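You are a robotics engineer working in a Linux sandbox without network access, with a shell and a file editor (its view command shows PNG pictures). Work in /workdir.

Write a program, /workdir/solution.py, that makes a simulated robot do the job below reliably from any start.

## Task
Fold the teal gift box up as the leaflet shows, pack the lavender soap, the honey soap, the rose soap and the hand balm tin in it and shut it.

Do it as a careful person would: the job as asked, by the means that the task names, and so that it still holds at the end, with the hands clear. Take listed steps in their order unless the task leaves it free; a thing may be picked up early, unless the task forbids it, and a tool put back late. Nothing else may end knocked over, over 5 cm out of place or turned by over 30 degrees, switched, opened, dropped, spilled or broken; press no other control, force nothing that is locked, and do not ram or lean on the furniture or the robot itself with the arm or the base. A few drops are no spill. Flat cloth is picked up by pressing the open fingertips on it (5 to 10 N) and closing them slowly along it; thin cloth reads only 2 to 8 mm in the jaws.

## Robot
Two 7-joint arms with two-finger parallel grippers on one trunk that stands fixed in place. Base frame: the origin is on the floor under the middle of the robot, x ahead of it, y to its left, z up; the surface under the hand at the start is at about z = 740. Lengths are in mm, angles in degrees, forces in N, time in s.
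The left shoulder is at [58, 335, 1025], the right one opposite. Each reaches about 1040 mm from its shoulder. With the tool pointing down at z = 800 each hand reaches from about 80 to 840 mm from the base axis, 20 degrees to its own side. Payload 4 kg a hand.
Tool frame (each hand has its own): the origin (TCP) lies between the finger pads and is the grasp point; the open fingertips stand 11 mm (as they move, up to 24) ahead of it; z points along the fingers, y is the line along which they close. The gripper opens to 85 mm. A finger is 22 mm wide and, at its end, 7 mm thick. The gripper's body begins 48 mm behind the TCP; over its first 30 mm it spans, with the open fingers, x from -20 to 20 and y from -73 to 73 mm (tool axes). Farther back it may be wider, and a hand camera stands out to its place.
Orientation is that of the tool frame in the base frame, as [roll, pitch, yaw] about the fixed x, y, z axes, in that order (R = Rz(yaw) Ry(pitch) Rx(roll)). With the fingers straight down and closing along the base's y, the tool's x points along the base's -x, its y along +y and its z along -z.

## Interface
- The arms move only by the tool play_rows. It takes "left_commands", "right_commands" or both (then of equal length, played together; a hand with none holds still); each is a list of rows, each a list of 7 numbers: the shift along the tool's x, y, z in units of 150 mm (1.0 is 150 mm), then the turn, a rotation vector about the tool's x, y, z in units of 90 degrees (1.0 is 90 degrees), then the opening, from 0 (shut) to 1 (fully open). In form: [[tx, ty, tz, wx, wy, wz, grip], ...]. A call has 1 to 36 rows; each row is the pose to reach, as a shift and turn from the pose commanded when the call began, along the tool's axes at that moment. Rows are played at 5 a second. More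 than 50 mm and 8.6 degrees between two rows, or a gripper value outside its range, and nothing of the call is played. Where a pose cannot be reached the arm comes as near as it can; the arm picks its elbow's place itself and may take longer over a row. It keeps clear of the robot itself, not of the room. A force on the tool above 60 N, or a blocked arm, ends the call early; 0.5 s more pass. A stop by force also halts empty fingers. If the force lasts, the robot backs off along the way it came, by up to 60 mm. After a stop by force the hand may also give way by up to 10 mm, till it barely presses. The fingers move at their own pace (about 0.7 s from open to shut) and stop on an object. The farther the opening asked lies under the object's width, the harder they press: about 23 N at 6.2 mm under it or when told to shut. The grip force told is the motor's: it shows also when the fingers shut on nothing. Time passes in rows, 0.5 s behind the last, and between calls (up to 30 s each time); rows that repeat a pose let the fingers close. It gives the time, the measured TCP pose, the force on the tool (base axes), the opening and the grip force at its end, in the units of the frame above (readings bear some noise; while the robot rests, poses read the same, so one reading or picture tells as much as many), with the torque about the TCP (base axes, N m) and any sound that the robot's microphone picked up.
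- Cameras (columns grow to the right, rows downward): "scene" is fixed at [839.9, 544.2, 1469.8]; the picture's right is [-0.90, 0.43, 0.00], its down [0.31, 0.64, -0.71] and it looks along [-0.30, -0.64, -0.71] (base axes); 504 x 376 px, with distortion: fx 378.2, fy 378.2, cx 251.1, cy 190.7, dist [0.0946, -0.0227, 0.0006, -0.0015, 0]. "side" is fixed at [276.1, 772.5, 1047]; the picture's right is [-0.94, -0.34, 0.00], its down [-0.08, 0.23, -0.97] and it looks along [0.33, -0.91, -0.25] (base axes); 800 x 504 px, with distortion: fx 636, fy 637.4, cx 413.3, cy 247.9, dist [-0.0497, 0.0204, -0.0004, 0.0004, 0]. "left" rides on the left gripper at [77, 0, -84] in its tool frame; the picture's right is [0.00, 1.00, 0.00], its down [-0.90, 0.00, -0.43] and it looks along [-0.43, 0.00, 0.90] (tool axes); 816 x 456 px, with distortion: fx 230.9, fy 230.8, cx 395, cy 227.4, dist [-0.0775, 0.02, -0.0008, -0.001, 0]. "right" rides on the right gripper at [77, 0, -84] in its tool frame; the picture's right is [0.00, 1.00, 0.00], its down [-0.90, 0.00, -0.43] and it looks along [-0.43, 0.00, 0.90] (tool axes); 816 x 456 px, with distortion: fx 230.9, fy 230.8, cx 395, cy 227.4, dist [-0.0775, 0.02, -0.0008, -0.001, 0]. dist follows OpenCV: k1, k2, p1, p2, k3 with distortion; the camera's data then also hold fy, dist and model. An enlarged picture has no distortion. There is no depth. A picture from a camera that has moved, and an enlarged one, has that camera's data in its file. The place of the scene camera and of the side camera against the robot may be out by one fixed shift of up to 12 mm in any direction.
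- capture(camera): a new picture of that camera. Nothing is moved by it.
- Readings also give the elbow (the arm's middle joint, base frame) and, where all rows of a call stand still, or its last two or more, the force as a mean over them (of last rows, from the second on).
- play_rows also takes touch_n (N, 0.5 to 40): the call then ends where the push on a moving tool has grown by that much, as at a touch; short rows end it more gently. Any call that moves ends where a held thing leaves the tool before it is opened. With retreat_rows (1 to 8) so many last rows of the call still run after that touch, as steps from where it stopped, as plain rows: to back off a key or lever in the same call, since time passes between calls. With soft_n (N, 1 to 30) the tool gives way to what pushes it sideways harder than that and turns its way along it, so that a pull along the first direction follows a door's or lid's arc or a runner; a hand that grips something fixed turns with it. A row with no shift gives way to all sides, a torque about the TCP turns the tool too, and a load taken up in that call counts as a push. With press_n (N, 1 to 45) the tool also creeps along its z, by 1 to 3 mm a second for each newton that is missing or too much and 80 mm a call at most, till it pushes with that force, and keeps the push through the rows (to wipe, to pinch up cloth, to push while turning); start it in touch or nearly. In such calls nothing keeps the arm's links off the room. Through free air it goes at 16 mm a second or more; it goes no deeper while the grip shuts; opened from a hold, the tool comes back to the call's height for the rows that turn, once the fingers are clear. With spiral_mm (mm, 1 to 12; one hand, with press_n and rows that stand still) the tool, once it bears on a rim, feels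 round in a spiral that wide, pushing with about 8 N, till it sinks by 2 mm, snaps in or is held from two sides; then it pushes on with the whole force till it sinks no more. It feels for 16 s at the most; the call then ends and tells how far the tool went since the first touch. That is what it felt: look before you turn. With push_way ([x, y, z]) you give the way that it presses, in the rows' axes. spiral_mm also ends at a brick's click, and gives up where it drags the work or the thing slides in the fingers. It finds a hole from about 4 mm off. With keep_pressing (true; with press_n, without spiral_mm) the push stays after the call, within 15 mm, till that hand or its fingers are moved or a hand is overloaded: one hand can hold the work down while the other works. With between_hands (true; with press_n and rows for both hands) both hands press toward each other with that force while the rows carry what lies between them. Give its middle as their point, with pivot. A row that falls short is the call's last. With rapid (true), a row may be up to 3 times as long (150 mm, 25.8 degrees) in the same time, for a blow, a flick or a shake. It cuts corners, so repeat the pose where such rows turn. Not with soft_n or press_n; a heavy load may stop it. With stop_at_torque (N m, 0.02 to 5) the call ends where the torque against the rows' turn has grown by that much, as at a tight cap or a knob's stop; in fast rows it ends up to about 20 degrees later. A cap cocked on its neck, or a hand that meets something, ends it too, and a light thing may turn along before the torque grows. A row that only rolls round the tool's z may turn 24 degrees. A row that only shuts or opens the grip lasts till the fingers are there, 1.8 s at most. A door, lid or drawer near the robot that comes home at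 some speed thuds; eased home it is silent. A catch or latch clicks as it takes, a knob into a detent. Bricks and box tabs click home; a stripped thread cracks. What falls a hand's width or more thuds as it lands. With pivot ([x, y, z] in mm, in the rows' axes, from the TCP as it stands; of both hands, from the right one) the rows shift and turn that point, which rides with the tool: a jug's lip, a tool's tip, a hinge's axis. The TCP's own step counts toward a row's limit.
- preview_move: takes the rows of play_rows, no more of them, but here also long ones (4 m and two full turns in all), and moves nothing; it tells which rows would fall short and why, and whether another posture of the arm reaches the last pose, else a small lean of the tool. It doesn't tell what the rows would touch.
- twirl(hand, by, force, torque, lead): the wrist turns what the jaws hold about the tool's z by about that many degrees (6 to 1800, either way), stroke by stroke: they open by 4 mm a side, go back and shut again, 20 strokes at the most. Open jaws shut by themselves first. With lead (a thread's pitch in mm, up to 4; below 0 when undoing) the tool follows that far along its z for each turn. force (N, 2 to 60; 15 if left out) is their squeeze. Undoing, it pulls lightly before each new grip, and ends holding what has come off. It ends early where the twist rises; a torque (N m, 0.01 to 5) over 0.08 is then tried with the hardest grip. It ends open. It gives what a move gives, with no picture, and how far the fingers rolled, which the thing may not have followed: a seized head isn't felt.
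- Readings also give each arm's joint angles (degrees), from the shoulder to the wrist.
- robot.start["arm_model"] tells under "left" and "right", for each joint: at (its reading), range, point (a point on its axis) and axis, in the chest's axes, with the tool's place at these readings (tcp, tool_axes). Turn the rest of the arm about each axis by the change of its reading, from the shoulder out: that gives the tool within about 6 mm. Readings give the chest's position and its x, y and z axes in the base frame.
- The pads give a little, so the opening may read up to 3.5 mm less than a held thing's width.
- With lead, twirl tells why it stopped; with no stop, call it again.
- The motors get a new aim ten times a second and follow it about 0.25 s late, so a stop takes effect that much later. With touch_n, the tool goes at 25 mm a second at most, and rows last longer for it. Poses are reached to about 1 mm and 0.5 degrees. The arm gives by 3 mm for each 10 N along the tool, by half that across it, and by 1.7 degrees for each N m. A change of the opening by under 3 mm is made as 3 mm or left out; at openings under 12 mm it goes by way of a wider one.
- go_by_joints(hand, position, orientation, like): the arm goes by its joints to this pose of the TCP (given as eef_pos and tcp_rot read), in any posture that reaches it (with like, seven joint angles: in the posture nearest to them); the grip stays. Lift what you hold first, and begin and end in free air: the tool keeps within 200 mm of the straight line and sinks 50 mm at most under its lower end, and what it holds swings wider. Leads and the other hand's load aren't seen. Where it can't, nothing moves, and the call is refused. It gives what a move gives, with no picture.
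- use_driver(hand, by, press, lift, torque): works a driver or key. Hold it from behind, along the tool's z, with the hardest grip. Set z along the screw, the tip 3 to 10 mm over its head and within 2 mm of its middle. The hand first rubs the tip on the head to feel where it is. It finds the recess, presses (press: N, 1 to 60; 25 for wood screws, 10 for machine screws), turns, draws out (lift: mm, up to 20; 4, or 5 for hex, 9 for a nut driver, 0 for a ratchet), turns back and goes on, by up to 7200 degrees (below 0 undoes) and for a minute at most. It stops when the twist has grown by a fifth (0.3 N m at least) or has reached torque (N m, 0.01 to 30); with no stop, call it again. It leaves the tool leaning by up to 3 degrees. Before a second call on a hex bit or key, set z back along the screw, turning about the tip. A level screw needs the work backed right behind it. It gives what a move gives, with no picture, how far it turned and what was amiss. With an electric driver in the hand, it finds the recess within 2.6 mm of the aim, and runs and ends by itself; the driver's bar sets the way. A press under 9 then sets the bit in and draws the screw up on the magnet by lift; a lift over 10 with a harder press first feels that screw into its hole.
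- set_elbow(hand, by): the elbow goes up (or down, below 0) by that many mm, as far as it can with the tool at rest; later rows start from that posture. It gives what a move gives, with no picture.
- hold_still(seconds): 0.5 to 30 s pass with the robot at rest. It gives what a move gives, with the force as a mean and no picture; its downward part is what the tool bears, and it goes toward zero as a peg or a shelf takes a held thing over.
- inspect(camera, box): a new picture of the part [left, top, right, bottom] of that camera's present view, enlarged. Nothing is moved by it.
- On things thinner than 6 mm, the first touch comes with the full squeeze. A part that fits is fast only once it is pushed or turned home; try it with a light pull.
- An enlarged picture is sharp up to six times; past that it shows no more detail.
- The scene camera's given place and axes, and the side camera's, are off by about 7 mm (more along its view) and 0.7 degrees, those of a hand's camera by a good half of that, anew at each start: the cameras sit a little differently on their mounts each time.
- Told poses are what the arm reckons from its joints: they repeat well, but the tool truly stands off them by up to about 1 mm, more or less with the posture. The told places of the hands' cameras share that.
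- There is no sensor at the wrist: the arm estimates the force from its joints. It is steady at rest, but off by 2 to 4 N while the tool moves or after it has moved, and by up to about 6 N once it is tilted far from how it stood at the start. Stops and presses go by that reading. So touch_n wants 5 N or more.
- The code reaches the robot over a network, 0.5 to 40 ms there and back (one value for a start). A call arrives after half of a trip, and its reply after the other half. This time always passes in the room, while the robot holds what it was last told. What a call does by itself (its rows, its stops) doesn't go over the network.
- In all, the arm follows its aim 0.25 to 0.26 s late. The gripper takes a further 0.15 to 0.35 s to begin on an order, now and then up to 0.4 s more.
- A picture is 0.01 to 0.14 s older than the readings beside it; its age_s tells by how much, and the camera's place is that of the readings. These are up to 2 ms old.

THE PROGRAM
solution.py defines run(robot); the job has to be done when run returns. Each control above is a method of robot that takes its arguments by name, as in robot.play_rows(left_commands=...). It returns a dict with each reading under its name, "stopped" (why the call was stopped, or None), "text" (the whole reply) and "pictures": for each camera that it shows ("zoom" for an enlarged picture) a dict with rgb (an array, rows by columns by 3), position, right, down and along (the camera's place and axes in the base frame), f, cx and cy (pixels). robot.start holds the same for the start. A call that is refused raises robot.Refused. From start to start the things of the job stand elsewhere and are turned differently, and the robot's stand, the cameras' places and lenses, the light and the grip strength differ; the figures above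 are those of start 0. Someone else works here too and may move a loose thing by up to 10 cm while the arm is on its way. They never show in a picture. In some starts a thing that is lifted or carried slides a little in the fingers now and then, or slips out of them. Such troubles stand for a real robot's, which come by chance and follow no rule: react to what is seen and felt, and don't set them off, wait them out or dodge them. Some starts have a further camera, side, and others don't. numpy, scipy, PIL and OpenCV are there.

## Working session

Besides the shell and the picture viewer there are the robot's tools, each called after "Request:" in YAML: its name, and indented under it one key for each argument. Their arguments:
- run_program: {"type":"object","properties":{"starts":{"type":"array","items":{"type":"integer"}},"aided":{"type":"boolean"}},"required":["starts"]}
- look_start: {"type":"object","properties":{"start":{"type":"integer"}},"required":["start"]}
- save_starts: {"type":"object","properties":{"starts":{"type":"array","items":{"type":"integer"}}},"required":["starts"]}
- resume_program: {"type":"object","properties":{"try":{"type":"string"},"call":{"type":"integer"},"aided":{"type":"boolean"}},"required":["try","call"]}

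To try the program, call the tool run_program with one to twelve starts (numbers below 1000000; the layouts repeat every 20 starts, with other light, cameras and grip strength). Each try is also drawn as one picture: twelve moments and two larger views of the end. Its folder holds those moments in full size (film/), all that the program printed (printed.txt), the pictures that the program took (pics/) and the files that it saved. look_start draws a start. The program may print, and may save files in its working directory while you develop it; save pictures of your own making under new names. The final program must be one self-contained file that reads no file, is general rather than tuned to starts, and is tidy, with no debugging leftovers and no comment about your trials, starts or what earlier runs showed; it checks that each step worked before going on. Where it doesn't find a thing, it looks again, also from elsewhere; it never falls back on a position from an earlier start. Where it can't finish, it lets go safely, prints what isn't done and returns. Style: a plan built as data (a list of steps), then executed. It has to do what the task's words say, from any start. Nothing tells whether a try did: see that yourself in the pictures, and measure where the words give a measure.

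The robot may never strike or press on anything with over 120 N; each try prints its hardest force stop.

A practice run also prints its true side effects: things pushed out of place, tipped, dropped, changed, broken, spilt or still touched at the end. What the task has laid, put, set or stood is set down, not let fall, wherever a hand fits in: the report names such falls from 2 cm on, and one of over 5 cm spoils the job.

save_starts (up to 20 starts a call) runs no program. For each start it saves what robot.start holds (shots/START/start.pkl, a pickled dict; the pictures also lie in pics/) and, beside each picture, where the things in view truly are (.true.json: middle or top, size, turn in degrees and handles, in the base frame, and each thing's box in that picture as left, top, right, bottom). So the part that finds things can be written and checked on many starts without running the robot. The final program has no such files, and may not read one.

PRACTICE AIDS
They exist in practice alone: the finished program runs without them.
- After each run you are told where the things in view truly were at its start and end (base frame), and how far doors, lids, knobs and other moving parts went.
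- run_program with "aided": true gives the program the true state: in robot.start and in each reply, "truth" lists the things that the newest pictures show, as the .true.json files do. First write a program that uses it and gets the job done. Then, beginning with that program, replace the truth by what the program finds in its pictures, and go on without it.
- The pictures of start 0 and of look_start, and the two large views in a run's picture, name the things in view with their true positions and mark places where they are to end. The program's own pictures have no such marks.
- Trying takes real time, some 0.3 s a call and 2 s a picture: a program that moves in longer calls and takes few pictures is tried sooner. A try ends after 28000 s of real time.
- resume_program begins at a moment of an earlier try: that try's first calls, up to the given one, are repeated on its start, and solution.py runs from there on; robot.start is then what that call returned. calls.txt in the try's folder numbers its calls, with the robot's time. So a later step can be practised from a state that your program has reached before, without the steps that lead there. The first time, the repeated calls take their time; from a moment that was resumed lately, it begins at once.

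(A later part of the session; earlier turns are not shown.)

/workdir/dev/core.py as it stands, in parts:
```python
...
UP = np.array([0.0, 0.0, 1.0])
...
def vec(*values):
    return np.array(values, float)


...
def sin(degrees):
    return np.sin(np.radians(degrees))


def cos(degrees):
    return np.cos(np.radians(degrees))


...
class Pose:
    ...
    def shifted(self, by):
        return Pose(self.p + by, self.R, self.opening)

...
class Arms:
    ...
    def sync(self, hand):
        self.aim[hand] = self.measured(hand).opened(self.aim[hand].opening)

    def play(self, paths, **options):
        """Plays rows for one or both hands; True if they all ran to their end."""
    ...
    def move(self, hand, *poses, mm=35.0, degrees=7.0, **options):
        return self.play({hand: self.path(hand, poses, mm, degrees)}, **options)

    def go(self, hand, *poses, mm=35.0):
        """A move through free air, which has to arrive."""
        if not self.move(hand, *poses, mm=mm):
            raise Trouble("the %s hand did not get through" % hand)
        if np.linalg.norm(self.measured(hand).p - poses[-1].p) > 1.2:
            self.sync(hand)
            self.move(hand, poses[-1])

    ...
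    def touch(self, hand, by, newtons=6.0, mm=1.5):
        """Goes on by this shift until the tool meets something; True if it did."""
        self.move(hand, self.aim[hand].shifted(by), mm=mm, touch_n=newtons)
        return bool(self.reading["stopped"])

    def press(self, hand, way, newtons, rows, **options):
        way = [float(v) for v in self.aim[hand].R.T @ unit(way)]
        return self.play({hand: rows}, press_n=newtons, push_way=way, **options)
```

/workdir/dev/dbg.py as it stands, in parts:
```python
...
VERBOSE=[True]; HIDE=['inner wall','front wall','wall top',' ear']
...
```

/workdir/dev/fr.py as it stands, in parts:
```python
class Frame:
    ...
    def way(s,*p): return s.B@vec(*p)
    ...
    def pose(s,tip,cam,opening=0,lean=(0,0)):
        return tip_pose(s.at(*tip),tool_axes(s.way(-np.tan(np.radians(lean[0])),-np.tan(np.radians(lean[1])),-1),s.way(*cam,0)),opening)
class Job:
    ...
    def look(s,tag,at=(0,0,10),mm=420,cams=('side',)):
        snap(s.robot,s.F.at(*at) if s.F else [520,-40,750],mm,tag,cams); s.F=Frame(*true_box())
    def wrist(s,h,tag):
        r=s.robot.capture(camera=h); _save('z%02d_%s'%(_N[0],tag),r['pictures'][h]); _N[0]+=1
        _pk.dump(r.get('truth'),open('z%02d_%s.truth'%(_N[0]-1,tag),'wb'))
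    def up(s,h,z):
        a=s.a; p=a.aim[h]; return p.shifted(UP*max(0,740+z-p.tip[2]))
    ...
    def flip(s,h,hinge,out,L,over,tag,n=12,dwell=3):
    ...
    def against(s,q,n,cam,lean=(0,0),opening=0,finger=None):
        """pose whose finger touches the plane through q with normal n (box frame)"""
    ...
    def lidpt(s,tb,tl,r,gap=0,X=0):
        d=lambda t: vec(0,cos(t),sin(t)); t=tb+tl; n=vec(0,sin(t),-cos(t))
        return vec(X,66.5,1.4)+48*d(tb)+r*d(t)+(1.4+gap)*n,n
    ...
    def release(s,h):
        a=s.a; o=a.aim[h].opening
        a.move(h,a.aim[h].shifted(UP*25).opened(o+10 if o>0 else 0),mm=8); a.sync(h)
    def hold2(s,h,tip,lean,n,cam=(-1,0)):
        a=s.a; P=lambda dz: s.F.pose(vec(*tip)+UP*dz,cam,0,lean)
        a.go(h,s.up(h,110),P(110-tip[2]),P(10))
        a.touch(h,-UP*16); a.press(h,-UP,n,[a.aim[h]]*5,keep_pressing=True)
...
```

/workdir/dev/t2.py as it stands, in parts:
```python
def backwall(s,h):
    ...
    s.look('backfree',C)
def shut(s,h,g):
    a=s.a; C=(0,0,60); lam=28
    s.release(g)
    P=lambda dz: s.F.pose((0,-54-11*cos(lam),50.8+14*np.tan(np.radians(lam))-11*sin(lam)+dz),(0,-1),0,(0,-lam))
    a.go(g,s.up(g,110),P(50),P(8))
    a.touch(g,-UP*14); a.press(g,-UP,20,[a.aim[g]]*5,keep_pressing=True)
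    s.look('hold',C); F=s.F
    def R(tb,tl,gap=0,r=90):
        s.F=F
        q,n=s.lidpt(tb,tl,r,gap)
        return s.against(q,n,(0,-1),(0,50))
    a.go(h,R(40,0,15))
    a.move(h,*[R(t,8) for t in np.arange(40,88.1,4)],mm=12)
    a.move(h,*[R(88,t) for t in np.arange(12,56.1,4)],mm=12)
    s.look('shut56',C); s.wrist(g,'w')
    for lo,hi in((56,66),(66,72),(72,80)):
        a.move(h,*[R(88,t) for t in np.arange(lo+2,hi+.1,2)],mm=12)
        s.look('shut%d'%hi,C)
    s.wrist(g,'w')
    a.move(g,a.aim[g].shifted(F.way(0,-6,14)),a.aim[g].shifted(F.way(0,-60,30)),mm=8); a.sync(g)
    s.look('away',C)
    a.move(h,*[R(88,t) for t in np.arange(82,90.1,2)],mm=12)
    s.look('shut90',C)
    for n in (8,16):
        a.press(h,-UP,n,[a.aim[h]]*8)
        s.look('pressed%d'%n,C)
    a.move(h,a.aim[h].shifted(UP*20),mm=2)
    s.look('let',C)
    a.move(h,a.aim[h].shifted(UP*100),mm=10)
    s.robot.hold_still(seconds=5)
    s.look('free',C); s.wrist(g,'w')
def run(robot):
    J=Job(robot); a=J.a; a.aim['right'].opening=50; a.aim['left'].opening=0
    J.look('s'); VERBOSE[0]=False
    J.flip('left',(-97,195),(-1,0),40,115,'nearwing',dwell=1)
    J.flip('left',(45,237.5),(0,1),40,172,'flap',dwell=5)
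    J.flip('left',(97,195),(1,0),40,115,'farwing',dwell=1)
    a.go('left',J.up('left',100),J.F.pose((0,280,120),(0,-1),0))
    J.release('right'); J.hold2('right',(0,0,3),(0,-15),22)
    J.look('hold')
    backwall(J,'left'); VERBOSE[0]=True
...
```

View /workdir/v.png

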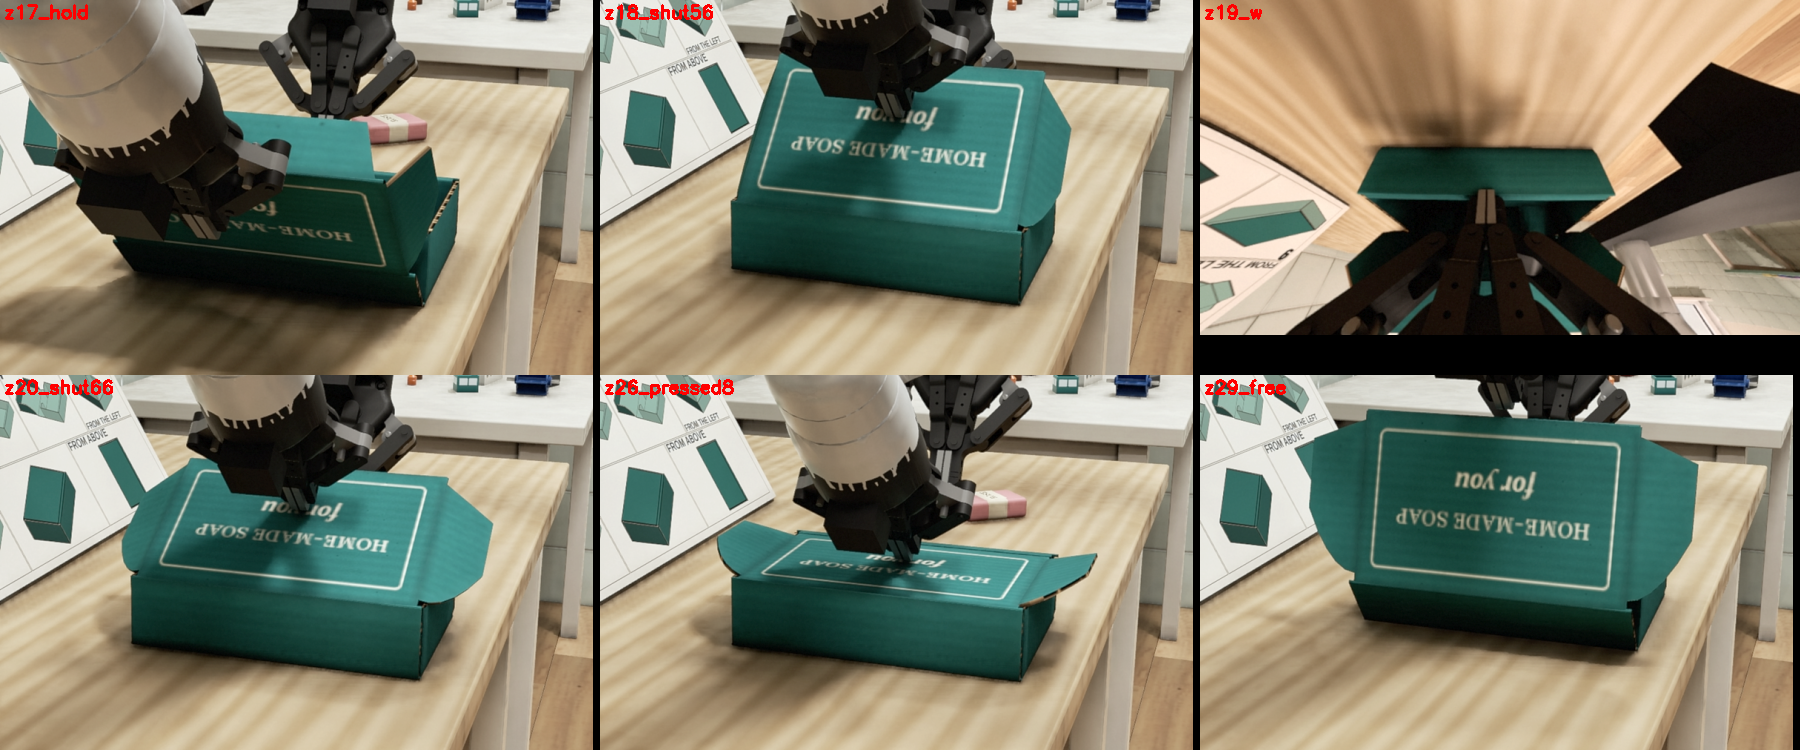

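```bash
cd /workdir && python3 - <<'EOF'
s=open('dev/t2.py').read()
s=s[:s.index('def shut(s,h,g)')]+'''def shut(s,h,g):
    a=s.a; C=(0,0,60); lam=28; d=lambda t: vec(0,cos(t),sin(t))
    s.release(g)
    P=lambda dz: s.F.pose((0,-58-11*cos(lam),50.8+10*np.tan(np.radians(lam))-11*sin(lam)+dz),(0,-1),0,(0,-lam))
    a.go(g,s.up(g,110),P(50),P(8))
    a.touch(g,-UP*14); a.press(g,-UP,20,[a.aim[g]]*5,keep_pressing=True)
    s.look('hold',C); F=s.F
    def R(tb,tl,gap=0,r=90):
        s.F=F
        q,n=s.lidpt(tb,tl,r,gap)
        return s.against(q,n,(0,-1),(0,50))
    def K(tl,f,r=24,gap=0):
        s.F=F; t=90+tl+f; n=d(t-90)
        q=vec(0,66.5,49.4)+123*d(90+tl)+r*d(t)+(1.4+gap)*n
        return F.pose(q+11*vec(0,-cos(lam),-sin(lam)),(0,-1),0,(0,-lam))
    a.go(h,R(40,0,15))
    a.move(h,*[R(t,8) for t in np.arange(40,88.1,4)],mm=12)
    a.move(h,*[R(88,t) for t in np.arange(12,52.1,4)],mm=12)
    s.look('shut52',C)
    a.move(g,a.aim[g].shifted(F.way(0,-10,14)),a.aim[g].shifted(F.way(0,-30,25)),mm=8); a.sync(g)
    a.move(h,*[R(88,t) for t in np.arange(54,64.1,2)],mm=12)
    s.look('shut64',C)
    a.go(g,K(60,70,gap=8))
    a.move(g,*[K(60,f) for f in np.arange(70,112.1,6)],mm=8)
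    s.look('flapin',C); s.wrist(g,'w')
    for lo,hi in ((60,70),(70,78)):
        ts=np.arange(lo+1,hi+.1,1)
        a.play({h:[R(88,t+3) for t in ts],g:[K(t,112,r=np.interp(t,[60,78],[24,13])) for t in ts]})
        s.look('down%d'%hi,C)
    a.move(g,a.aim[g].shifted(F.way(0,-15,4)),a.aim[g].shifted(F.way(0,-60,30)),mm=8); a.sync(g)
    s.look('away',C)
    a.move(h,*[R(88,t) for t in np.arange(82,90.1,2)],mm=12)
    s.look('shut90',C)
    for n in (8,20):
        a.press(h,-UP,n,[a.aim[h]]*8)
        s.look('pressed%d'%n,C)
    a.move(h,a.aim[h].shifted(UP*20),mm=2)
    s.look('let',C)
    a.move(h,a.aim[h].shifted(UP*100),mm=10)
    s.robot.hold_still(seconds=5)
    s.look('free',C); s.wrist(g,'w')
def run(robot):
    J=Job(robot); a=J.a; a.aim['right'].opening=0; a.aim['left'].opening=0
    HIDE.append(' side')
    J.look('s')
    shut(J,'left','right')
'''
open('dev/t2.py','w').write(s)
EOF
cat dev/core.py dev/dbg.py dev/fr.py dev/t2.py > solution.py
```

```text
(no output)
```

Request:
resume_program:
  try: "024_start0"
  call: 214
  aided: true

```text
start 0: the program ran to its end; ended at 419 s after 37 calls; force stops 0; side effects: none; picture: runs/028_start0/film.png
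truly, at the start (base frame, mm): teal gift box middle [562.0, -71.0, 741.0], turned 8.0 degrees; lavender soap middle [534.0, 323.0, 750.0], turned 78.0 degrees; teal gift box inside top [561.0, -69.0, 743.0], turned 8.0 degrees; honey soap middle [711.0, 193.0, 750.0], turned 38.0 degrees; rose soap middle [530.0, -406.0, 750.0], turned -140.0 degrees; hand balm tin middle [633.0, -309.0, 749.0], turned 16.0 degrees; teal gift box lid flap middle [525.0, 184.0, 741.0], turned to 0.0 degrees (shut 90.0, open 0.0); teal gift box lid middle [537.0, 104.0, 741.0], turned to -0.0 degrees (shut 90.0, open 0.0); teal gift box left lid wing middle [423.0, 90.0, 741.0], turned to 0.0 degrees (shut 90.0, open 0.0); teal gift box right lid wing middle [650.0, 123.0, 741.0], turned to 0.0 degrees (shut 90.0, open 0.0); teal gift box back wall middle [549.0, 19.0, 741.0], turned to -0.0 degrees (shut 90.0, open 0.0); teal gift box left back ear middle [425.0, 1.0, 741.0], turned to 0.0 degrees (shut 90.0, open 0.0); teal gift box left front ear middle [450.0, -180.0, 741.0], turned to -0.0 degrees (shut 90.0, open 0.0); teal gift box right back ear middle [673.0, 36.0, 741.0], turned to 0.0 degrees (shut 90.0, open 0.0); teal gift box inner wall middle [582.0, -214.0, 741.0], turned to -0.0 degrees (shut 90.0, open 0.0); teal gift box wall top middle [578.0, -188.0, 741.0], turned to -0.0 degrees (shut 90.0, open 0.0)
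truly, at the end (base frame, mm): teal gift box middle [516.0, -63.0, 741.0], turned 1.0 degrees; lavender soap middle [534.0, 323.0, 750.0], turned 78.0 degrees; teal gift box inside top [516.0, -61.0, 743.0], turned 1.0 degrees; honey soap middle [711.0, 193.0, 750.0], turned 38.0 degrees; rose soap middle [530.0, -406.0, 750.0], turned -140.0 degrees; hand balm tin middle [633.0, -309.0, 749.0], turned 16.0 degrees; teal gift box lid flap middle [515.0, -17.0, 889.0], turned to 100.0 degrees (shut 90.0, open 0.0); teal gift box wall top middle [516.0, -126.0, 790.0], turned to 89.3 degrees (shut 90.0, open 0.0); teal gift box front wall middle [516.0, -130.0, 766.0], turned to 89.4 degrees (shut 90.0, open 0.0); teal gift box inner wall middle [516.0, -122.0, 766.0], turned to 89.9 degrees (shut 90.0, open 0.0); teal gift box lid middle [515.0, 17.0, 838.0], turned to 54.4 degrees (shut 90.0, open 0.0); teal gift box right front ear middle [589.0, -125.0, 766.0], turned to 89.6 degrees (shut 90.0, open 0.0); teal gift box left front ear middle [444.0, -127.0, 766.0], turned to 89.6 degrees (shut 90.0, open 0.0); teal gift box right lid wing middle [609.0, 1.0, 836.0], turned to 98.0 degrees (shut 90.0, open 0.0); teal gift box left lid wing middle [419.0, -2.0, 836.0], turned to 94.0 degrees (shut 90.0, open 0.0); teal gift box back wall middle [515.0, 19.0, 760.0], turned to 51.3 degrees (shut 90.0, open 0.0)
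truly, parts that move: teal gift box lid flap turns from 90 (shut) to 0 (open) degrees: 0 at the start, 0 to 124.5 on the way, 100 at the end; teal gift box lid turns from 90 (shut) to 0 (open) degrees: -0 at the start, -0 to 92.9 on the way, 54.4 at the end; teal gift box left lid wing turns from 90 (shut) to 0 (open) degrees: 0 at the start, 0 to 94 on the way, 94 at the end; teal gift box right lid wing turns from 90 (shut) to 0 (open) degrees: 0 at the start, 0 to 98 on the way, 98 at the end; teal gift box back wall turns from 90 (shut) to 0 (open) degrees: -0 at the start, -0 to 90.6 on the way, 51.3 at the end; teal gift box left back ear turns from 90 (shut) to 0 (open) degrees: 0 at the start, 0 to 90.1 on the way, 89.6 at the end; teal gift box left front ear turns from 90 (shut) to 0 (open) degrees: -0 at the start, -0 to 89.6 on the way, 89.6 at the end; teal gift box right back ear turns from 90 (shut) to 0 (open) degrees: 0 at the start, 0 to 90.1 on the way, 89.6 at the end
, 742.0] 1.0 0
  t=382.6 L[511.5 165.6 825.3] F[-0.5 -0.5 1.3] w0 r[516.6 -120.3 811.7] F[-3.1 -3.5 20.5] w0
  t=386.2 L[513.7 42.5 895.4] F[0.4 1.0 0.2] w0 r[516.5 -121.1 811.7] F[-3.2 -4.0 20.0] w0
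  t=388.9 L[515.3 -21.4 864.9] F[-1.0 2.9 1.4] w0 r[516.8 -120.7 811.7] F[-2.7 -3.8 20.3] w0
z02_shut52 {'lid': 48.3, 'lid flap': 81.3, 'left lid wing': 94.0, 'right lid wing': 98.0, 'back wall': 90.5} [516.0, -43.0, 742.0] 0.0 0
  t=390.8 R[517.0 -151.2 827.1] F[-0.9 -2.1 0.6] w0
  t=392.5 L[515.7 -32.7 852.1] F[-0.5 1.9 1.0] w0
z03_shut64 {'lid': 59.4, 'lid flap': 81.3, 'back wall': 90.5, 'left lid wing': 94.0, 'right lid wing': 98.0} [516.0, -47.0, 741.0] 0.0 0
  t=393.4 R[515.9 -127.6 859.1] F[-0.7 -1.9 0.5] w0
  t=395.5 R[515.7 -109.0 843.6] F[-0.5 -3.4 1.7] w0
z04_flapin {'lid flap': 120.1, 'lid': 59.9, 'back wall': 90.3, 'left lid wing': 94.0, 'right lid wing': 98.0} [516.0, -46.0, 741.0] 0.0 0
  t=398.1 L[516.0 -37.9 842.0] F[-0.8 4.1 2.8] w0 R[515.8 -113.4 829.0] F[0.4 -3.0 1.1] w0
z06_down70 {'lid flap': 122.1, 'lid': 68.1, 'back wall': 90.5, 'left lid wing': 94.0, 'right lid wing': 98.0} [516.0, -47.0, 741.0] 0.0 0
  t=400.2 L[516.2 -41.8 831.8] F[-1.2 3.3 4.0] w0 R[516.2 -116.7 817.6] F[-0.3 -2.9 1.1] w0
z07_down78 {'lid': 76.3, 'lid flap': 124.5, 'back wall': 90.5, 'left lid wing': 94.0, 'right lid wing': 98.0} [516.0, -47.0, 741.0] 0.0 0
  t=402.6 R[517.0 -176.2 848.2] F[-0.7 -1.3 0.6] w0
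z08_away {'lid': 77.8, 'lid flap': 100.1, 'back wall': 90.5, 'left lid wing': 94.0, 'right lid wing': 98.0} [516.0, -48.0, 741.0] 0.0 0
  t=404.1 L[515.3 -45.5 816.8] F[0.6 2.4 0.4] w0
z09_shut90 {'lid': 88.2, 'lid flap': 100.0, 'back wall': 90.5, 'left lid wing': 94.0, 'right lid wing': 98.0} [516.0, -49.0, 741.0] 0.0 0
  t=406.3 L[515.5 -45.5 810.2] F[-2.4 2.7 7.9] w0
z10_pressed8 {'lid': 92.9, 'lid flap': 100.0, 'back wall': 90.5, 'left lid wing': 94.0, 'right lid wing': 98.0} [516.0, -49.0, 741.0] 0.0 0
  t=408.4 L[515.5 -45.4 809.8] F[-4.4 5.7 20.5] w0
z11_pressed20 {'lid': 92.9, 'lid flap': 100.4, 'back wall': 90.6, 'left lid wing': 94.0, 'right lid wing': 98.0} [516.0, -49.0, 741.0] 0.0 0
  t=410.9 L[516.2 -45.5 819.9] F[-0.3 0.7 -0.6] w0
z12_let {'lid': 86.9, 'lid flap': 100.0, 'back wall': 89.5, 'right lid wing': 98.0, 'left lid wing': 94.0} [516.0, -49.0, 741.0] 0.0 0
  t=413.5 L[516.6 -46.8 919.7] F[-0.3 1.9 -0.7] w0
z13_free {'lid flap': 100.0, 'lid': 54.4, 'right lid wing': 98.0, 'left lid wing': 94.0, 'back wall': 51.3} [516.0, -63.0, 741.0] 1.0 0
```

```bash
cd /workdir && python3 - <<'EOF'
s=open('dev/t2.py').read()
s=s.replace("K(60,70,gap=8)","K(60,55,gap=8)").replace("np.arange(70,112.1,6)","np.arange(58,106.1,6)").replace("K(t,112,","K(t,np.interp(t,[60,72,78],[106,106,98]),")
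s=s[:s.index('def run(robot)')]+'''def run(robot):
    J=Job(robot); a=J.a; a.aim['right'].opening=50; a.aim['left'].opening=0
    HIDE.append(' side'); VERBOSE[0]=False
    J.look('s'); look=J.look
    J.look=lambda tag,*k: None if tag.endswith(('_lift','_over')) or tag in('pinch','lifted','let','under','ramp99') else look(tag,*k)
    J.flip('left',(-97,195),(-1,0),40,152,'nearwing',dwell=5)
    J.flip('left',(45,237.5),(0,1),40,115,'flap',dwell=1)
    J.flip('left',(97,195),(1,0),40,152,'farwing',dwell=5)
    a.go('left',J.up('left',100),J.F.pose((0,280,120),(0,-1),0))
    J.release('right'); J.hold2('right',(0,0,3),(0,-15),22)
    J.look('hold')
    backwall(J,'left'); J.look=look
    shut(J,'left','right')
'''
open('dev/t2.py','w').write(s)
EOF
cat dev/core.py dev/dbg.py dev/fr.py dev/t2.py > solution.py
```

```text
(no output)
```

Request:
resume_program:
  try: "023_start0"
  call: 152
  aided: true

```text
start 0: the program ran to its end; ended at 407 s after 85 calls; force stops 0; side effects: gift box flap is still touched; picture: runs/029_start0/film.png
truly, at the start (base frame, mm): teal gift box middle [562.0, -71.0, 741.0], turned 8.0 degrees; lavender soap middle [534.0, 323.0, 750.0], turned 78.0 degrees; teal gift box inside top [561.0, -69.0, 743.0], turned 8.0 degrees; honey soap middle [711.0, 193.0, 750.0], turned 38.0 degrees; rose soap middle [530.0, -406.0, 750.0], turned -140.0 degrees; hand balm tin middle [633.0, -309.0, 749.0], turned 16.0 degrees; teal gift box lid flap middle [525.0, 184.0, 741.0], turned to 0.0 degrees (shut 90.0, open 0.0); teal gift box lid middle [537.0, 104.0, 741.0], turned to -0.0 degrees (shut 90.0, open 0.0); teal gift box left lid wing middle [423.0, 90.0, 741.0], turned to 0.0 degrees (shut 90.0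, open 0.0); teal gift box right lid wing middle [650.0, 123.0, 741.0], turned to 0.0 degrees (shut 90.0, open 0.0); teal gift box back wall middle [549.0, 19.0, 741.0], turned to -0.0 degrees (shut 90.0, open 0.0); teal gift box left back ear middle [425.0, 1.0, 741.0], turned to 0.0 degrees (shut 90.0, open 0.0); teal gift box left front ear middle [450.0, -180.0, 741.0], turned to -0.0 degrees (shut 90.0, open 0.0); teal gift box right back ear middle [673.0, 36.0, 741.0], turned to 0.0 degrees (shut 90.0, open 0.0); teal gift box inner wall middle [582.0, -214.0, 741.0], turned to -0.0 degrees (shut 90.0, open 0.0); teal gift box wall top middle [578.0, -188.0, 741.0], turned to -0.0 degrees (shut 90.0, open 0.0)
truly, at the end (base frame, mm): teal gift box middle [518.0, -76.0, 742.0], turned 1.0 degrees; lavender soap middle [534.0, 323.0, 750.0], turned 78.0 degrees; honey soap middle [711.0, 193.0, 750.0], turned 38.0 degrees; rose soap middle [530.0, -406.0, 750.0], turned -140.0 degrees; hand balm tin middle [633.0, -309.0, 749.0], turned 16.0 degrees; teal gift box lid flap middle [518.0, -60.0, 903.0], turned to 27.7 degrees (shut 90.0, open 0.0); teal gift box wall top middle [518.0, -139.0, 790.0], turned to 89.3 degrees (shut 90.0, open 0.0); teal gift box front wall middle [518.0, -143.0, 766.0], turned to 89.4 degrees (shut 90.0, open 0.0); teal gift box inner wall middle [518.0, -136.0, 766.0], turned to 89.9 degrees (shut 90.0, open 0.0); teal gift box lid middle [517.0, -15.0, 838.0], turned to 57.6 degrees (shut 90.0, open 0.0); teal gift box left front ear middle [446.0, -140.0, 766.0], turned to 89.6 degrees (shut 90.0, open 0.0); teal gift box right lid wing middle [614.0, -31.0, 832.0], turned to 90.2 degrees (shut 90.0, open 0.0); teal gift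 box left lid wing middle [418.0, -33.0, 832.0], turned to 83.2 degrees (shut 90.0, open 0.0); teal gift box right side middle [620.0, -75.0, 766.0], turned to 89.2 degrees (shut 90.0, open 0.0); teal gift box left side middle [416.0, -77.0, 766.0], turned to 89.2 degrees (shut 90.0, open 0.0); teal gift box back wall middle [517.0, 3.0, 763.0], turned to 60.7 degrees (shut 90.0, open 0.0)
truly, parts that move: teal gift box lid flap turns from 90 (shut) to 0 (open) degrees: 0 at the start, 0 to 122.7 on the way, 27.7 at the end; teal gift box lid turns from 90 (shut) to 0 (open) degrees: -0 at the start, -0.1 to 88 on the way, 57.6 at the end; teal gift box left lid wing turns from 90 (shut) to 0 (open) degrees: 0 at the start, 0 to 143 on the way, 83.2 at the end; teal gift box right lid wing turns from 90 (shut) to 0 (open) degrees: 0 at the start, 0 to 157.8 on the way, 90.2 at the end; teal gift box back wall turns from 90 (shut) to 0 (open) degrees: -0 at the start, -0.1 to 90.6 on the way, 60.7 at the end; teal gift box left back ear turns from 90 (shut) to 0 (open) degrees: 0 at the start, 0 to 90 on the way, 89.6 at the end; teal gift box left front ear turns from 90 (shut) to 0 (open) degrees: -0 at the start, -0 to 89.7 on the way, 89.6 at the end; teal gift box right back ear turns from 90 (shut) to 0 (open) degrees: 0 at the start, 0 to 90.1 on the way, 90.1 at the end
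z00_s {} [511.0, -42.0, 742.0] 1.0 0
z01_nearwing_free {'left lid wing': 83.1} [518.0, -41.0, 742.0] 0.0 0
z02_flap_free {'lid flap': 65.6, 'left lid wing': 83.1} [518.0, -41.0, 742.0] 0.0 0
z03_farwing_free {'right lid wing': 92.2, 'left lid wing': 83.1, 'lid flap': 65.5} [519.0, -40.0, 742.0] 1.0 0
z04_hold {} [517.0, -43.0, 741.0] 0.0 0
z05_backfree {'lid flap': 64.9, 'lid': 0.7, 'back wall': 43.3} [518.0, -42.0, 741.0] 1.0 0
z06_hold {'lid flap': 64.9, 'lid': 0.6, 'right lid wing': 90.2, 'left lid wing': 83.1} [517.0, -42.0, 741.0] 1.0 0
z07_shut52 {'lid': 48.0, 'lid flap': 64.9, 'right lid wing': 90.2, 'back wall': 90.5, 'left lid wing': 85.9} [518.0, -42.0, 742.0] 1.0 0
z08_shut64 {'lid': 59.8, 'lid flap': 64.9, 'back wall': 90.5, 'right lid wing': 90.2, 'left lid wing': 87.1} [518.0, -44.0, 741.0] 1.0 0
z09_flapin {'lid flap': 90.4, 'lid': 62.9, 'back wall': 90.1, 'right lid wing': 90.2, 'left lid wing': 87.1} [518.0, -36.0, 741.0] 0.0 0
z11_down70 {'lid flap': 85.4, 'lid': 71.1, 'back wall': 90.5, 'right lid wing': 90.2, 'left lid wing': 87.3} [518.0, -36.0, 741.0] 1.0 0
z12_down78 {'lid flap': 84.4, 'lid': 71.2, 'back wall': 90.6, 'right lid wing': 90.2, 'left lid wing': 87.3} [518.0, -36.0, 741.0] 0.0 0
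z13_away {'lid': 79.1, 'lid flap': 63.5, 'back wall': 90.5, 'right lid wing': 90.2, 'left lid wing': 87.5} [517.0, -39.0, 741.0] 0.0 0
z14_shut90 {'lid': 85.2, 'lid flap': 35.8, 'back wall': 90.5, 'right lid wing': 90.2, 'left lid wing': 87.6} [518.0, -40.0, 741.0] 0.0 0
z15_pressed8 {'lid': 85.4, 'lid flap': 34.6, 'back wall': 90.5, 'right lid wing': 90.2, 'left lid wing': 87.6} [518.0, -40.0, 741.0] 0.0 0
z16_pressed20 {'lid': 88.0, 'lid flap': 1.8, 'back wall': 90.6, 'right lid wing': 90.2, 'left lid wing': 87.6} [518.0, -40.0, 741.0] 0.0 0
z17_let {'lid': 82.5, 'lid flap': 24.5, 'back wall': 90.0, 'right lid wing': 90.2, 'left lid wing': 87.5} [518.0, -40.0, 742.0] 0.0 0
z18_free {'lid flap': 27.7, 'lid': 57.6, 'right lid wing': 90.2, 'left lid wing': 83.2} [518.0, -76.0, 742.0] 1.0 0
```

```bash
cd /workdir && tail -28 runs/029*/calls.txt | tr '\n' ';'; grep -c . runs/029*/calls.txt
```

```text
210 373.4 s play_rows;211 376.2 s play_rows;212 376.2 s inspect;213 377.9 s play_rows;214 379.6 s play_rows;215 379.6 s inspect;216 380.6 s play_rows;217 383.2 s play_rows;218 383.2 s inspect;219 383.2 s capture;220 385.7 s play_rows;221 385.7 s inspect;222 387.9 s play_rows;223 387.9 s inspect;224 390.2 s play_rows;225 390.2 s inspect;226 391.8 s play_rows;227 391.8 s inspect;228 393.9 s play_rows;229 393.9 s inspect;230 396.1 s play_rows;231 396.1 s inspect;232 398.6 s play_rows;233 398.6 s inspect;234 401.2 s play_rows;235 406.7 s hold_still;236 406.7 s inspect;237 406.7 s capture;237
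```

```bash
cd /workdir && cp dev/t2.py dev/t3.py && cat > dev/t2.py <<'EOF'
def run(robot):
    s=Job(robot); a=s.a; a.aim['right'].opening=0; a.aim['left'].opening=0; h,g='left','right'
    HIDE.append(' side'); VERBOSE[0]=True
    C=(0,0,60); lam=28; d=lambda t: vec(0,cos(t),sin(t))
    s.look('s')
    def R(tb,tl,gap=0,r=90):
        q,n=s.lidpt(tb,tl,r,gap)
        return s.against(q,n,(0,-1),(0,50))
    def K(tl,f,r=24,gap=0):
        t=90+tl+f; n=d(t-90)
        q=vec(0,66.5,49.4)+123*d(90+tl)+r*d(t)+(1.4+gap)*n
        return s.F.pose(q+11*vec(0,-cos(lam),-sin(lam)),(0,-1),0,(0,-lam))
    for k in range(4):
        a.move(g,K(TRUTH['lid']['now'],108),mm=4)
        s.look('push',C)
        if TRUTH['lid flap']['now']>103: break
    t0=TRUTH['lid']['now']; L0=a.aim[h]; G0=a.aim[g]
    for lo,hi in ((t0,t0+6),(t0+6,78)):
        ts=np.linspace(lo,hi,8)[1:]
        a.play({h:[L0.shifted(R(90,t).p-R(90,t0).p) for t in ts],g:[G0.shifted(K(t,108,r=np.interp(t,[t0,78],[24,13])).p-K(t0,108).p) for t in ts]})
        s.look('down%d'%hi,C)
    a.move(g,a.aim[g].shifted(s.F.way(0,-15,4)),a.aim[g].shifted(s.F.way(0,-90,30)),mm=8); a.sync(g)
    s.look('away',C)
    a.move(h,a.aim[h].shifted(-UP*15),mm=2)
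    s.look('shut90',C)
    for n in (8,20):
        a.press(h,-UP,n,[a.aim[h]]*8)
        s.look('pressed%d'%n,C)
    a.move(h,a.aim[h].shifted(UP*20),mm=2)
    s.look('let',C)
    a.move(h,a.aim[h].shifted(UP*100),mm=10)
    s.look('free',C)
    s.robot.hold_still(seconds=20)
    s.look('later',C); s.wrist(g,'w')
EOF
cat dev/core.py dev/dbg.py dev/fr.py dev/t2.py > solution.py
```

```text
(no output)
```

Request:
resume_program:
  try: "029_start0"
  call: 217
  aided: true

```text
start 0: the program ran to its end; ended at 426 s after 29 calls; force stops 0; side effects: gift box flap is still touched; picture: runs/030_start0/film.png
truly, at the start (base frame, mm): teal gift box middle [562.0, -71.0, 741.0], turned 8.0 degrees; lavender soap middle [534.0, 323.0, 750.0], turned 78.0 degrees; teal gift box inside top [561.0, -69.0, 743.0], turned 8.0 degrees; honey soap middle [711.0, 193.0, 750.0], turned 38.0 degrees; rose soap middle [530.0, -406.0, 750.0], turned -140.0 degrees; hand balm tin middle [633.0, -309.0, 749.0], turned 16.0 degrees; teal gift box lid flap middle [525.0, 184.0, 741.0], turned to 0.0 degrees (shut 90.0, open 0.0); teal gift box lid middle [537.0, 104.0, 741.0], turned to -0.0 degrees (shut 90.0, open 0.0); teal gift box left lid wing middle [423.0, 90.0, 741.0], turned to 0.0 degrees (shut 90.0, open 0.0); teal gift box right lid wing middle [650.0, 123.0, 741.0], turned to 0.0 degrees (shut 90.0, open 0.0); teal gift box back wall middle [549.0, 19.0, 741.0], turned to -0.0 degrees (shut 90.0, open 0.0); teal gift box left back ear middle [425.0, 1.0, 741.0], turned to 0.0 degrees (shut 90.0, open 0.0); teal gift box left front ear middle [450.0, -180.0, 741.0], turned to -0.0 degrees (shut 90.0, open 0.0); teal gift box right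 back ear middle [673.0, 36.0, 741.0], turned to 0.0 degrees (shut 90.0, open 0.0); teal gift box inner wall middle [582.0, -214.0, 741.0], turned to -0.0 degrees (shut 90.0, open 0.0); teal gift box wall top middle [578.0, -188.0, 741.0], turned to -0.0 degrees (shut 90.0, open 0.0)
truly, at the end (base frame, mm): teal gift box middle [518.0, -19.0, 742.0], turned 1.0 degrees; lavender soap middle [534.0, 323.0, 750.0], turned 78.0 degrees; honey soap middle [711.0, 193.0, 750.0], turned 38.0 degrees; rose soap middle [530.0, -406.0, 750.0], turned -140.0 degrees; hand balm tin middle [633.0, -309.0, 749.0], turned 16.0 degrees; teal gift box lid flap middle [518.0, -38.0, 891.0], turned to 8.6 degrees (shut 90.0, open 0.0); teal gift box lid middle [517.0, 19.0, 833.0], turned to 58.0 degrees (shut 90.0, open 0.0); teal gift box wall top middle [519.0, -83.0, 790.0], turned to 89.3 degrees (shut 90.0, open 0.0); teal gift box front wall middle [519.0, -86.0, 766.0], turned to 89.4 degrees (shut 90.0, open 0.0); teal gift box inner wall middle [519.0, -79.0, 766.0], turned to 89.9 degrees (shut 90.0, open 0.0); teal gift box right lid wing middle [614.0, 5.0, 823.0], turned to 90.2 degrees (shut 90.0, open 0.0); teal gift box left lid wing middle [419.0, 2.0, 823.0], turned to 85.1 degrees (shut 90.0, open 0.0); teal gift box left front ear middle [446.0, -84.0, 766.0], turned to 89.6 degrees (shut 90.0, open 0.0); teal gift box back wall middle [517.0, 54.0, 765.0], turned to 74.3 degrees (shut 90.0, open 0.0); teal gift box right side middle [620.0, -17.0, 766.0], turned to 89.2 degrees (shut 90.0, open 0.0); teal gift box left side middle [416.0, -21.0, 766.0], turned to 89.2 degrees (shut 90.0, open 0.0)
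truly, parts that move: teal gift box lid flap turns from 90 (shut) to 0 (open) degrees: 0 at the start, -14.8 to 122.7 on the way, 8.6 at the end; teal gift box lid turns from 90 (shut) to 0 (open) degrees: -0 at the start, -0.1 to 89.7 on the way, 58 at the end; teal gift box left lid wing turns from 90 (shut) to 0 (open) degrees: 0 at the start, 0 to 143 on the way, 85.1 at the end; teal gift box right lid wing turns from 90 (shut) to 0 (open) degrees: 0 at the start, 0 to 157.8 on the way, 90.2 at the end; teal gift box back wall turns from 90 (shut) to 0 (open) degrees: -0 at the start, -0.1 to 90.5 on the way, 74.3 at the end; teal gift box left back ear turns from 90 (shut) to 0 (open) degrees: 0 at the start, 0 to 90 on the way, 89.6 at the end; teal gift box left front ear turns from 90 (shut) to 0 (open) degrees: -0 at the start, -0 to 89.7 on the way, 89.6 at the end; teal gift box right back ear turns from 90 (shut) to 0 (open) degrees: 0 at the start, 0 to 90 on the way, 89.6 at the end
 lid wing': 87.1} [518.0, -36.0, 741.0] 0.0 0
  t=384.3 R[518.2 -104.7 838.3] F[1.0 -4.4 1.6] w0
z01_push {'lid flap': 94.0, 'lid': 65.0, 'back wall': 90.0, 'right lid wing': 90.2, 'left lid wing': 87.2} [518.0, -30.0, 741.0] 1.0 0
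  t=385.3 R[518.6 -99.9 834.5] F[-1.2 -4.5 1.5] w0
z02_push {'lid flap': 93.3, 'lid': 66.6, 'right lid wing': 90.2, 'left lid wing': 87.2, 'back wall': 90.0} [518.0, -24.0, 741.0] 1.0 0
  t=386.2 R[519.3 -94.8 831.2] F[0.3 -5.1 1.4] w0
z03_push {'lid flap': 92.3, 'lid': 68.0, 'left lid wing': 87.2, 'right lid wing': 90.2, 'back wall': 90.1} [518.0, -18.0, 741.0] 1.0 0
  t=387.2 R[518.8 -88.5 827.8] F[0.7 -4.0 0.9] w0
z04_push {'lid flap': 89.4, 'lid': 69.8, 'left lid wing': 87.3, 'right lid wing': 90.2, 'back wall': 89.9} [518.0, -10.0, 741.0] 1.0 0
  t=389.1 L[518.1 -33.6 848.6] F[-2.1 7.2 11.5] w0 R[519.2 -90.8 825.0] F[0.9 -3.6 3.2] w0
z05_down75 {'lid flap': 85.3, 'lid': 71.4, 'left lid wing': 87.3, 'right lid wing': 90.2, 'back wall': 90.2} [518.0, -9.0, 742.0] 1.0 0
  t=391.1 L[518.1 -33.7 848.3] F[-3.2 8.8 17.1] w0 R[519.0 -91.5 823.4] F[1.1 -3.6 3.5] w0
z06_down78 {'lid flap': 85.1, 'lid': 71.2, 'left lid wing': 87.3, 'right lid wing': 90.2, 'back wall': 90.4} [518.0, -10.0, 742.0] 1.0 0
  t=394.0 R[520.7 -181.5 852.4] F[0.1 -2.1 1.4] w0
z07_away {'lid': 75.5, 'lid flap': 66.0, 'right lid wing': 90.2, 'left lid wing': 87.4, 'back wall': 90.4} [518.0, -12.0, 741.0] 1.0 0
  t=396.1 L[518.0 -36.4 826.8] F[-0.9 1.5 3.9] w0
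z08_shut90 {'lid': 83.3, 'lid flap': 49.8, 'back wall': 90.2, 'left lid wing': 87.5, 'right lid wing': 90.2} [518.0, -12.0, 741.0] 1.0 0
  t=398.3 L[518.1 -36.8 822.6] F[-1.8 0.6 6.8] w0
z09_pressed8 {'lid': 85.2, 'lid flap': 36.4, 'back wall': 90.5, 'left lid wing': 87.6, 'right lid wing': 90.2} [518.0, -12.0, 741.0] 1.0 0
  t=400.4 L[518.0 -36.3 816.1] F[-3.5 4.3 18.5] w0
z10_pressed20 {'lid': 89.7, 'lid flap': -14.8, 'back wall': 89.4, 'left lid wing': 87.6, 'right lid wing': 90.2} [518.0, -12.0, 741.0] 1.0 0
  t=403.0 L[518.3 -36.8 826.3] F[-0.7 1.0 -0.2] w0
z11_let {'lid': 85.4, 'lid flap': 3.0, 'back wall': 88.4, 'right lid wing': 90.2, 'left lid wing': 87.6} [518.0, -12.0, 742.0] 1.0 0
  t=405.7 L[518.7 -38.1 926.5] F[-1.7 1.3 0.3] w0
z12_free {'lid flap': 8.1, 'lid': 58.1, 'right lid wing': 90.2, 'left lid wing': 85.1, 'back wall': 74.5} [518.0, -19.0, 742.0] 1.0 0
z13_later {'lid flap': 8.6, 'lid': 58.0, 'right lid wing': 90.2, 'left lid wing': 85.1, 'back wall': 74.3} [518.0, -19.0, 742.0] 1.0 0
```

```bash
cd /workdir && cp dev/t3.py dev/t2.py && python3 - <<'EOF'
s=open('dev/t2.py').read()
s=s.replace("40,115,'flap',dwell=1","40,141,'flap',dwell=5").replace("40,152,'nearwing'","40,160,'nearwing'")
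s=s.replace("def K(tl,f,r=24,gap=0)","def K(tl,f,r=32,gap=0)").replace("r=np.interp(t,[60,78],[24,13])","r=np.interp(t,[60,66,78],[32,32,13])").replace("[106,106,98]","[108,108,100]").replace("np.arange(58,106.1,6)","np.arange(60,108.1,6)")
s=s.replace("a.go(g,K(60,55,gap=8))","F=s.F\n    a.go(g,K(60,55,gap=8))")
s=s.replace("    s.robot.hold_still(seconds=5)\n    s.look('free',C)","    s.look('free',C)\n    s.robot.hold_still(seconds=20)\n    s.look('later',C)").replace("F.way(0,-60,30)","F.way(0,-100,30)")
open('dev/t2.py','w').write(s)
EOF
cat dev/core.py dev/dbg.py dev/fr.py dev/t2.py > solution.py
```

```text
(no output)
```

Request:
resume_program:
  try: "023_start0"
  call: 152
  aided: true

```text
start 0: the program ran to its end; ended at 428 s after 86 calls; force stops 0; side effects: none; picture: runs/031_start0/film.png
truly, at the start (base frame, mm): teal gift box middle [562.0, -71.0, 741.0], turned 8.0 degrees; lavender soap middle [534.0, 323.0, 750.0], turned 78.0 degrees; teal gift box inside top [561.0, -69.0, 743.0], turned 8.0 degrees; honey soap middle [711.0, 193.0, 750.0], turned 38.0 degrees; rose soap middle [530.0, -406.0, 750.0], turned -140.0 degrees; hand balm tin middle [633.0, -309.0, 749.0], turned 16.0 degrees; teal gift box lid flap middle [525.0, 184.0, 741.0], turned to 0.0 degrees (shut 90.0, open 0.0); teal gift box lid middle [537.0, 104.0, 741.0], turned to -0.0 degrees (shut 90.0, open 0.0); teal gift box left lid wing middle [423.0, 90.0, 741.0], turned to 0.0 degrees (shut 90.0, open 0.0); teal gift box right lid wing middle [650.0, 123.0, 741.0], turned to 0.0 degrees (shut 90.0, open 0.0); teal gift box back wall middle [549.0, 19.0, 741.0], turned to -0.0 degrees (shut 90.0, open 0.0); teal gift box left back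 ear middle [425.0, 1.0, 741.0], turned to 0.0 degrees (shut 90.0, open 0.0); teal gift box left front ear middle [450.0, -180.0, 741.0], turned to -0.0 degrees (shut 90.0, open 0.0); teal gift box right back ear middle [673.0, 36.0, 741.0], turned to 0.0 degrees (shut 90.0, open 0.0); teal gift box inner wall middle [582.0, -214.0, 741.0], turned to -0.0 degrees (shut 90.0, open 0.0); teal gift box wall top middle [578.0, -188.0, 741.0], turned to -0.0 degrees (shut 90.0, open 0.0)
truly, at the end (base frame, mm): teal gift box middle [517.0, -53.0, 741.0], turned 0.0 degrees; lavender soap middle [534.0, 323.0, 750.0], turned 78.0 degrees; honey soap middle [711.0, 193.0, 750.0], turned 38.0 degrees; rose soap middle [530.0, -406.0, 750.0], turned -140.0 degrees; hand balm tin middle [633.0, -309.0, 749.0], turned 16.0 degrees; teal gift box lid flap middle [517.0, -8.0, 894.0], turned to 84.7 degrees (shut 90.0, open 0.0); teal gift box lid middle [517.0, 27.0, 838.0], turned to 54.1 degrees (shut 90.0, open 0.0); teal gift box wall top middle [518.0, -117.0, 790.0], turned to 89.3 degrees (shut 90.0, open 0.0); teal gift box front wall middle [518.0, -120.0, 766.0], turned to 89.4 degrees (shut 90.0, open 0.0); teal gift box inner wall middle [518.0, -113.0, 766.0], turned to 89.9 degrees (shut 90.0, open 0.0); teal gift box right lid wing middle [614.0, 10.0, 836.0], turned to 90.2 degrees (shut 90.0, open 0.0); teal gift box left lid wing middle [420.0, 9.0, 836.0], turned to 88.7 degrees (shut 90.0, open 0.0); teal gift box left front ear middle [445.0, -117.0, 766.0], turned to 89.6 degrees (shut 90.0, open 0.0); teal gift box back wall middle [517.0, 29.0, 760.0], turned to 51.1 degrees (shut 90.0, open 0.0); teal gift box right back ear middle [592.0, 12.0,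 766.0], turned to 86.7 degrees (shut 90.0, open 0.0); teal gift box left back ear middle [442.0, 11.0, 766.0], turned to 86.7 degrees (shut 90.0, open 0.0)
truly, parts that move: teal gift box lid flap turns from 90 (shut) to 0 (open) degrees: 0 at the start, 0 to 145 on the way, 84.7 at the end; teal gift box lid turns from 90 (shut) to 0 (open) degrees: -0 at the start, -0.1 to 92.6 on the way, 54.1 at the end; teal gift box left lid wing turns from 90 (shut) to 0 (open) degrees: 0 at the start, 0 to 152.2 on the way, 88.7 at the end; teal gift box right lid wing turns from 90 (shut) to 0 (open) degrees: 0 at the start, 0 to 159.5 on the way, 90.2 at the end; teal gift box back wall turns from 90 (shut) to 0 (open) degrees: -0 at the start, -0.1 to 90.5 on the way, 51.1 at the end; teal gift box left back ear turns from 90 (shut) to 0 (open) degrees: 0 at the start, 0 to 90.1 on the way, 86.7 at the end; teal gift box left front ear turns from 90 (shut) to 0 (open) degrees: -0 at the start, -0 to 89.6 on the way, 89.6 at the end; teal gift box right back ear turns from 90 (shut) to 0 (open) degrees: 0 at the start, 0 to 90 on the way, 86.7 at the end
z00_s {} [511.0, -42.0, 742.0] 1.0 0
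z01_nearwing_free {'left lid wing': 88.8} [517.0, -41.0, 742.0] 0.0 0
z02_flap_free {'lid flap': 84.3, 'left lid wing': 88.7} [517.0, -41.0, 742.0] 0.0 0
z03_farwing_free {'right lid wing': 93.3, 'left lid wing': 88.7, 'lid flap': 84.3} [517.0, -40.0, 742.0] 0.0 0
z04_hold {} [516.0, -43.0, 741.0] 0.0 0
z05_backfree {'lid flap': 84.2, 'lid': 0.7, 'back wall': 43.4} [517.0, -41.0, 741.0] 0.0 0
z06_hold {'lid flap': 84.2, 'lid': 0.6, 'right lid wing': 90.2, 'left lid wing': 88.7} [516.0, -42.0, 741.0] 0.0 0
z07_shut52 {'lid': 47.6, 'lid flap': 84.2, 'left lid wing': 88.7, 'right lid wing': 90.2, 'back wall': 90.5} [517.0, -42.0, 742.0] 0.0 0
z08_shut64 {'lid': 59.0, 'lid flap': 84.2, 'back wall': 90.5, 'left lid wing': 88.7, 'right lid wing': 90.2} [517.0, -44.0, 741.0] 0.0 0
z09_flapin {'lid flap': 108.9, 'lid': 59.4, 'back wall': 90.3, 'left lid wing': 88.7, 'right lid wing': 90.2} [517.0, -45.0, 741.0] 0.0 0
z11_down70 {'lid flap': 110.3, 'lid': 68.8, 'back wall': 90.5, 'left lid wing': 88.7, 'right lid wing': 90.2} [518.0, -45.0, 741.0] 0.0 0
z12_down78 {'lid': 77.4, 'lid flap': 104.5, 'back wall': 90.5, 'left lid wing': 88.7, 'right lid wing': 90.2} [518.0, -45.0, 741.0] 0.0 0
z13_away {'lid': 77.6, 'lid flap': 97.8, 'back wall': 90.4, 'left lid wing': 88.7, 'right lid wing': 90.2} [517.0, -46.0, 741.0] 0.0 0
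z14_shut90 {'lid': 87.2, 'lid flap': 92.7, 'back wall': 90.5, 'left lid wing': 88.7, 'right lid wing': 90.2} [517.0, -47.0, 741.0] 0.0 0
z15_pressed8 {'lid': 92.6, 'lid flap': 87.7, 'back wall': 90.5, 'left lid wing': 88.7, 'right lid wing': 90.2} [517.0, -47.0, 741.0] 0.0 0
z16_pressed20 {'lid': 92.6, 'lid flap': 87.7, 'back wall': 90.5, 'left lid wing': 88.7, 'right lid wing': 90.2} [517.0, -47.0, 741.0] 0.0 0
z17_let {'lid': 89.2, 'lid flap': 89.7, 'back wall': 87.1, 'left lid wing': 88.7, 'right lid wing': 90.2} [517.0, -47.0, 741.0] 0.0 0
z18_free {'lid flap': 84.7, 'lid': 54.1, 'right lid wing': 90.2, 'left lid wing': 88.7, 'back wall': 51.1} [517.0, -53.0, 741.0] 0.0 0
z19_later {'lid flap': 84.7, 'lid': 54.1, 'right lid wing': 90.2, 'left lid wing': 88.7, 'back wall': 51.1} [517.0, -53.0, 741.0] 0.0 0
```

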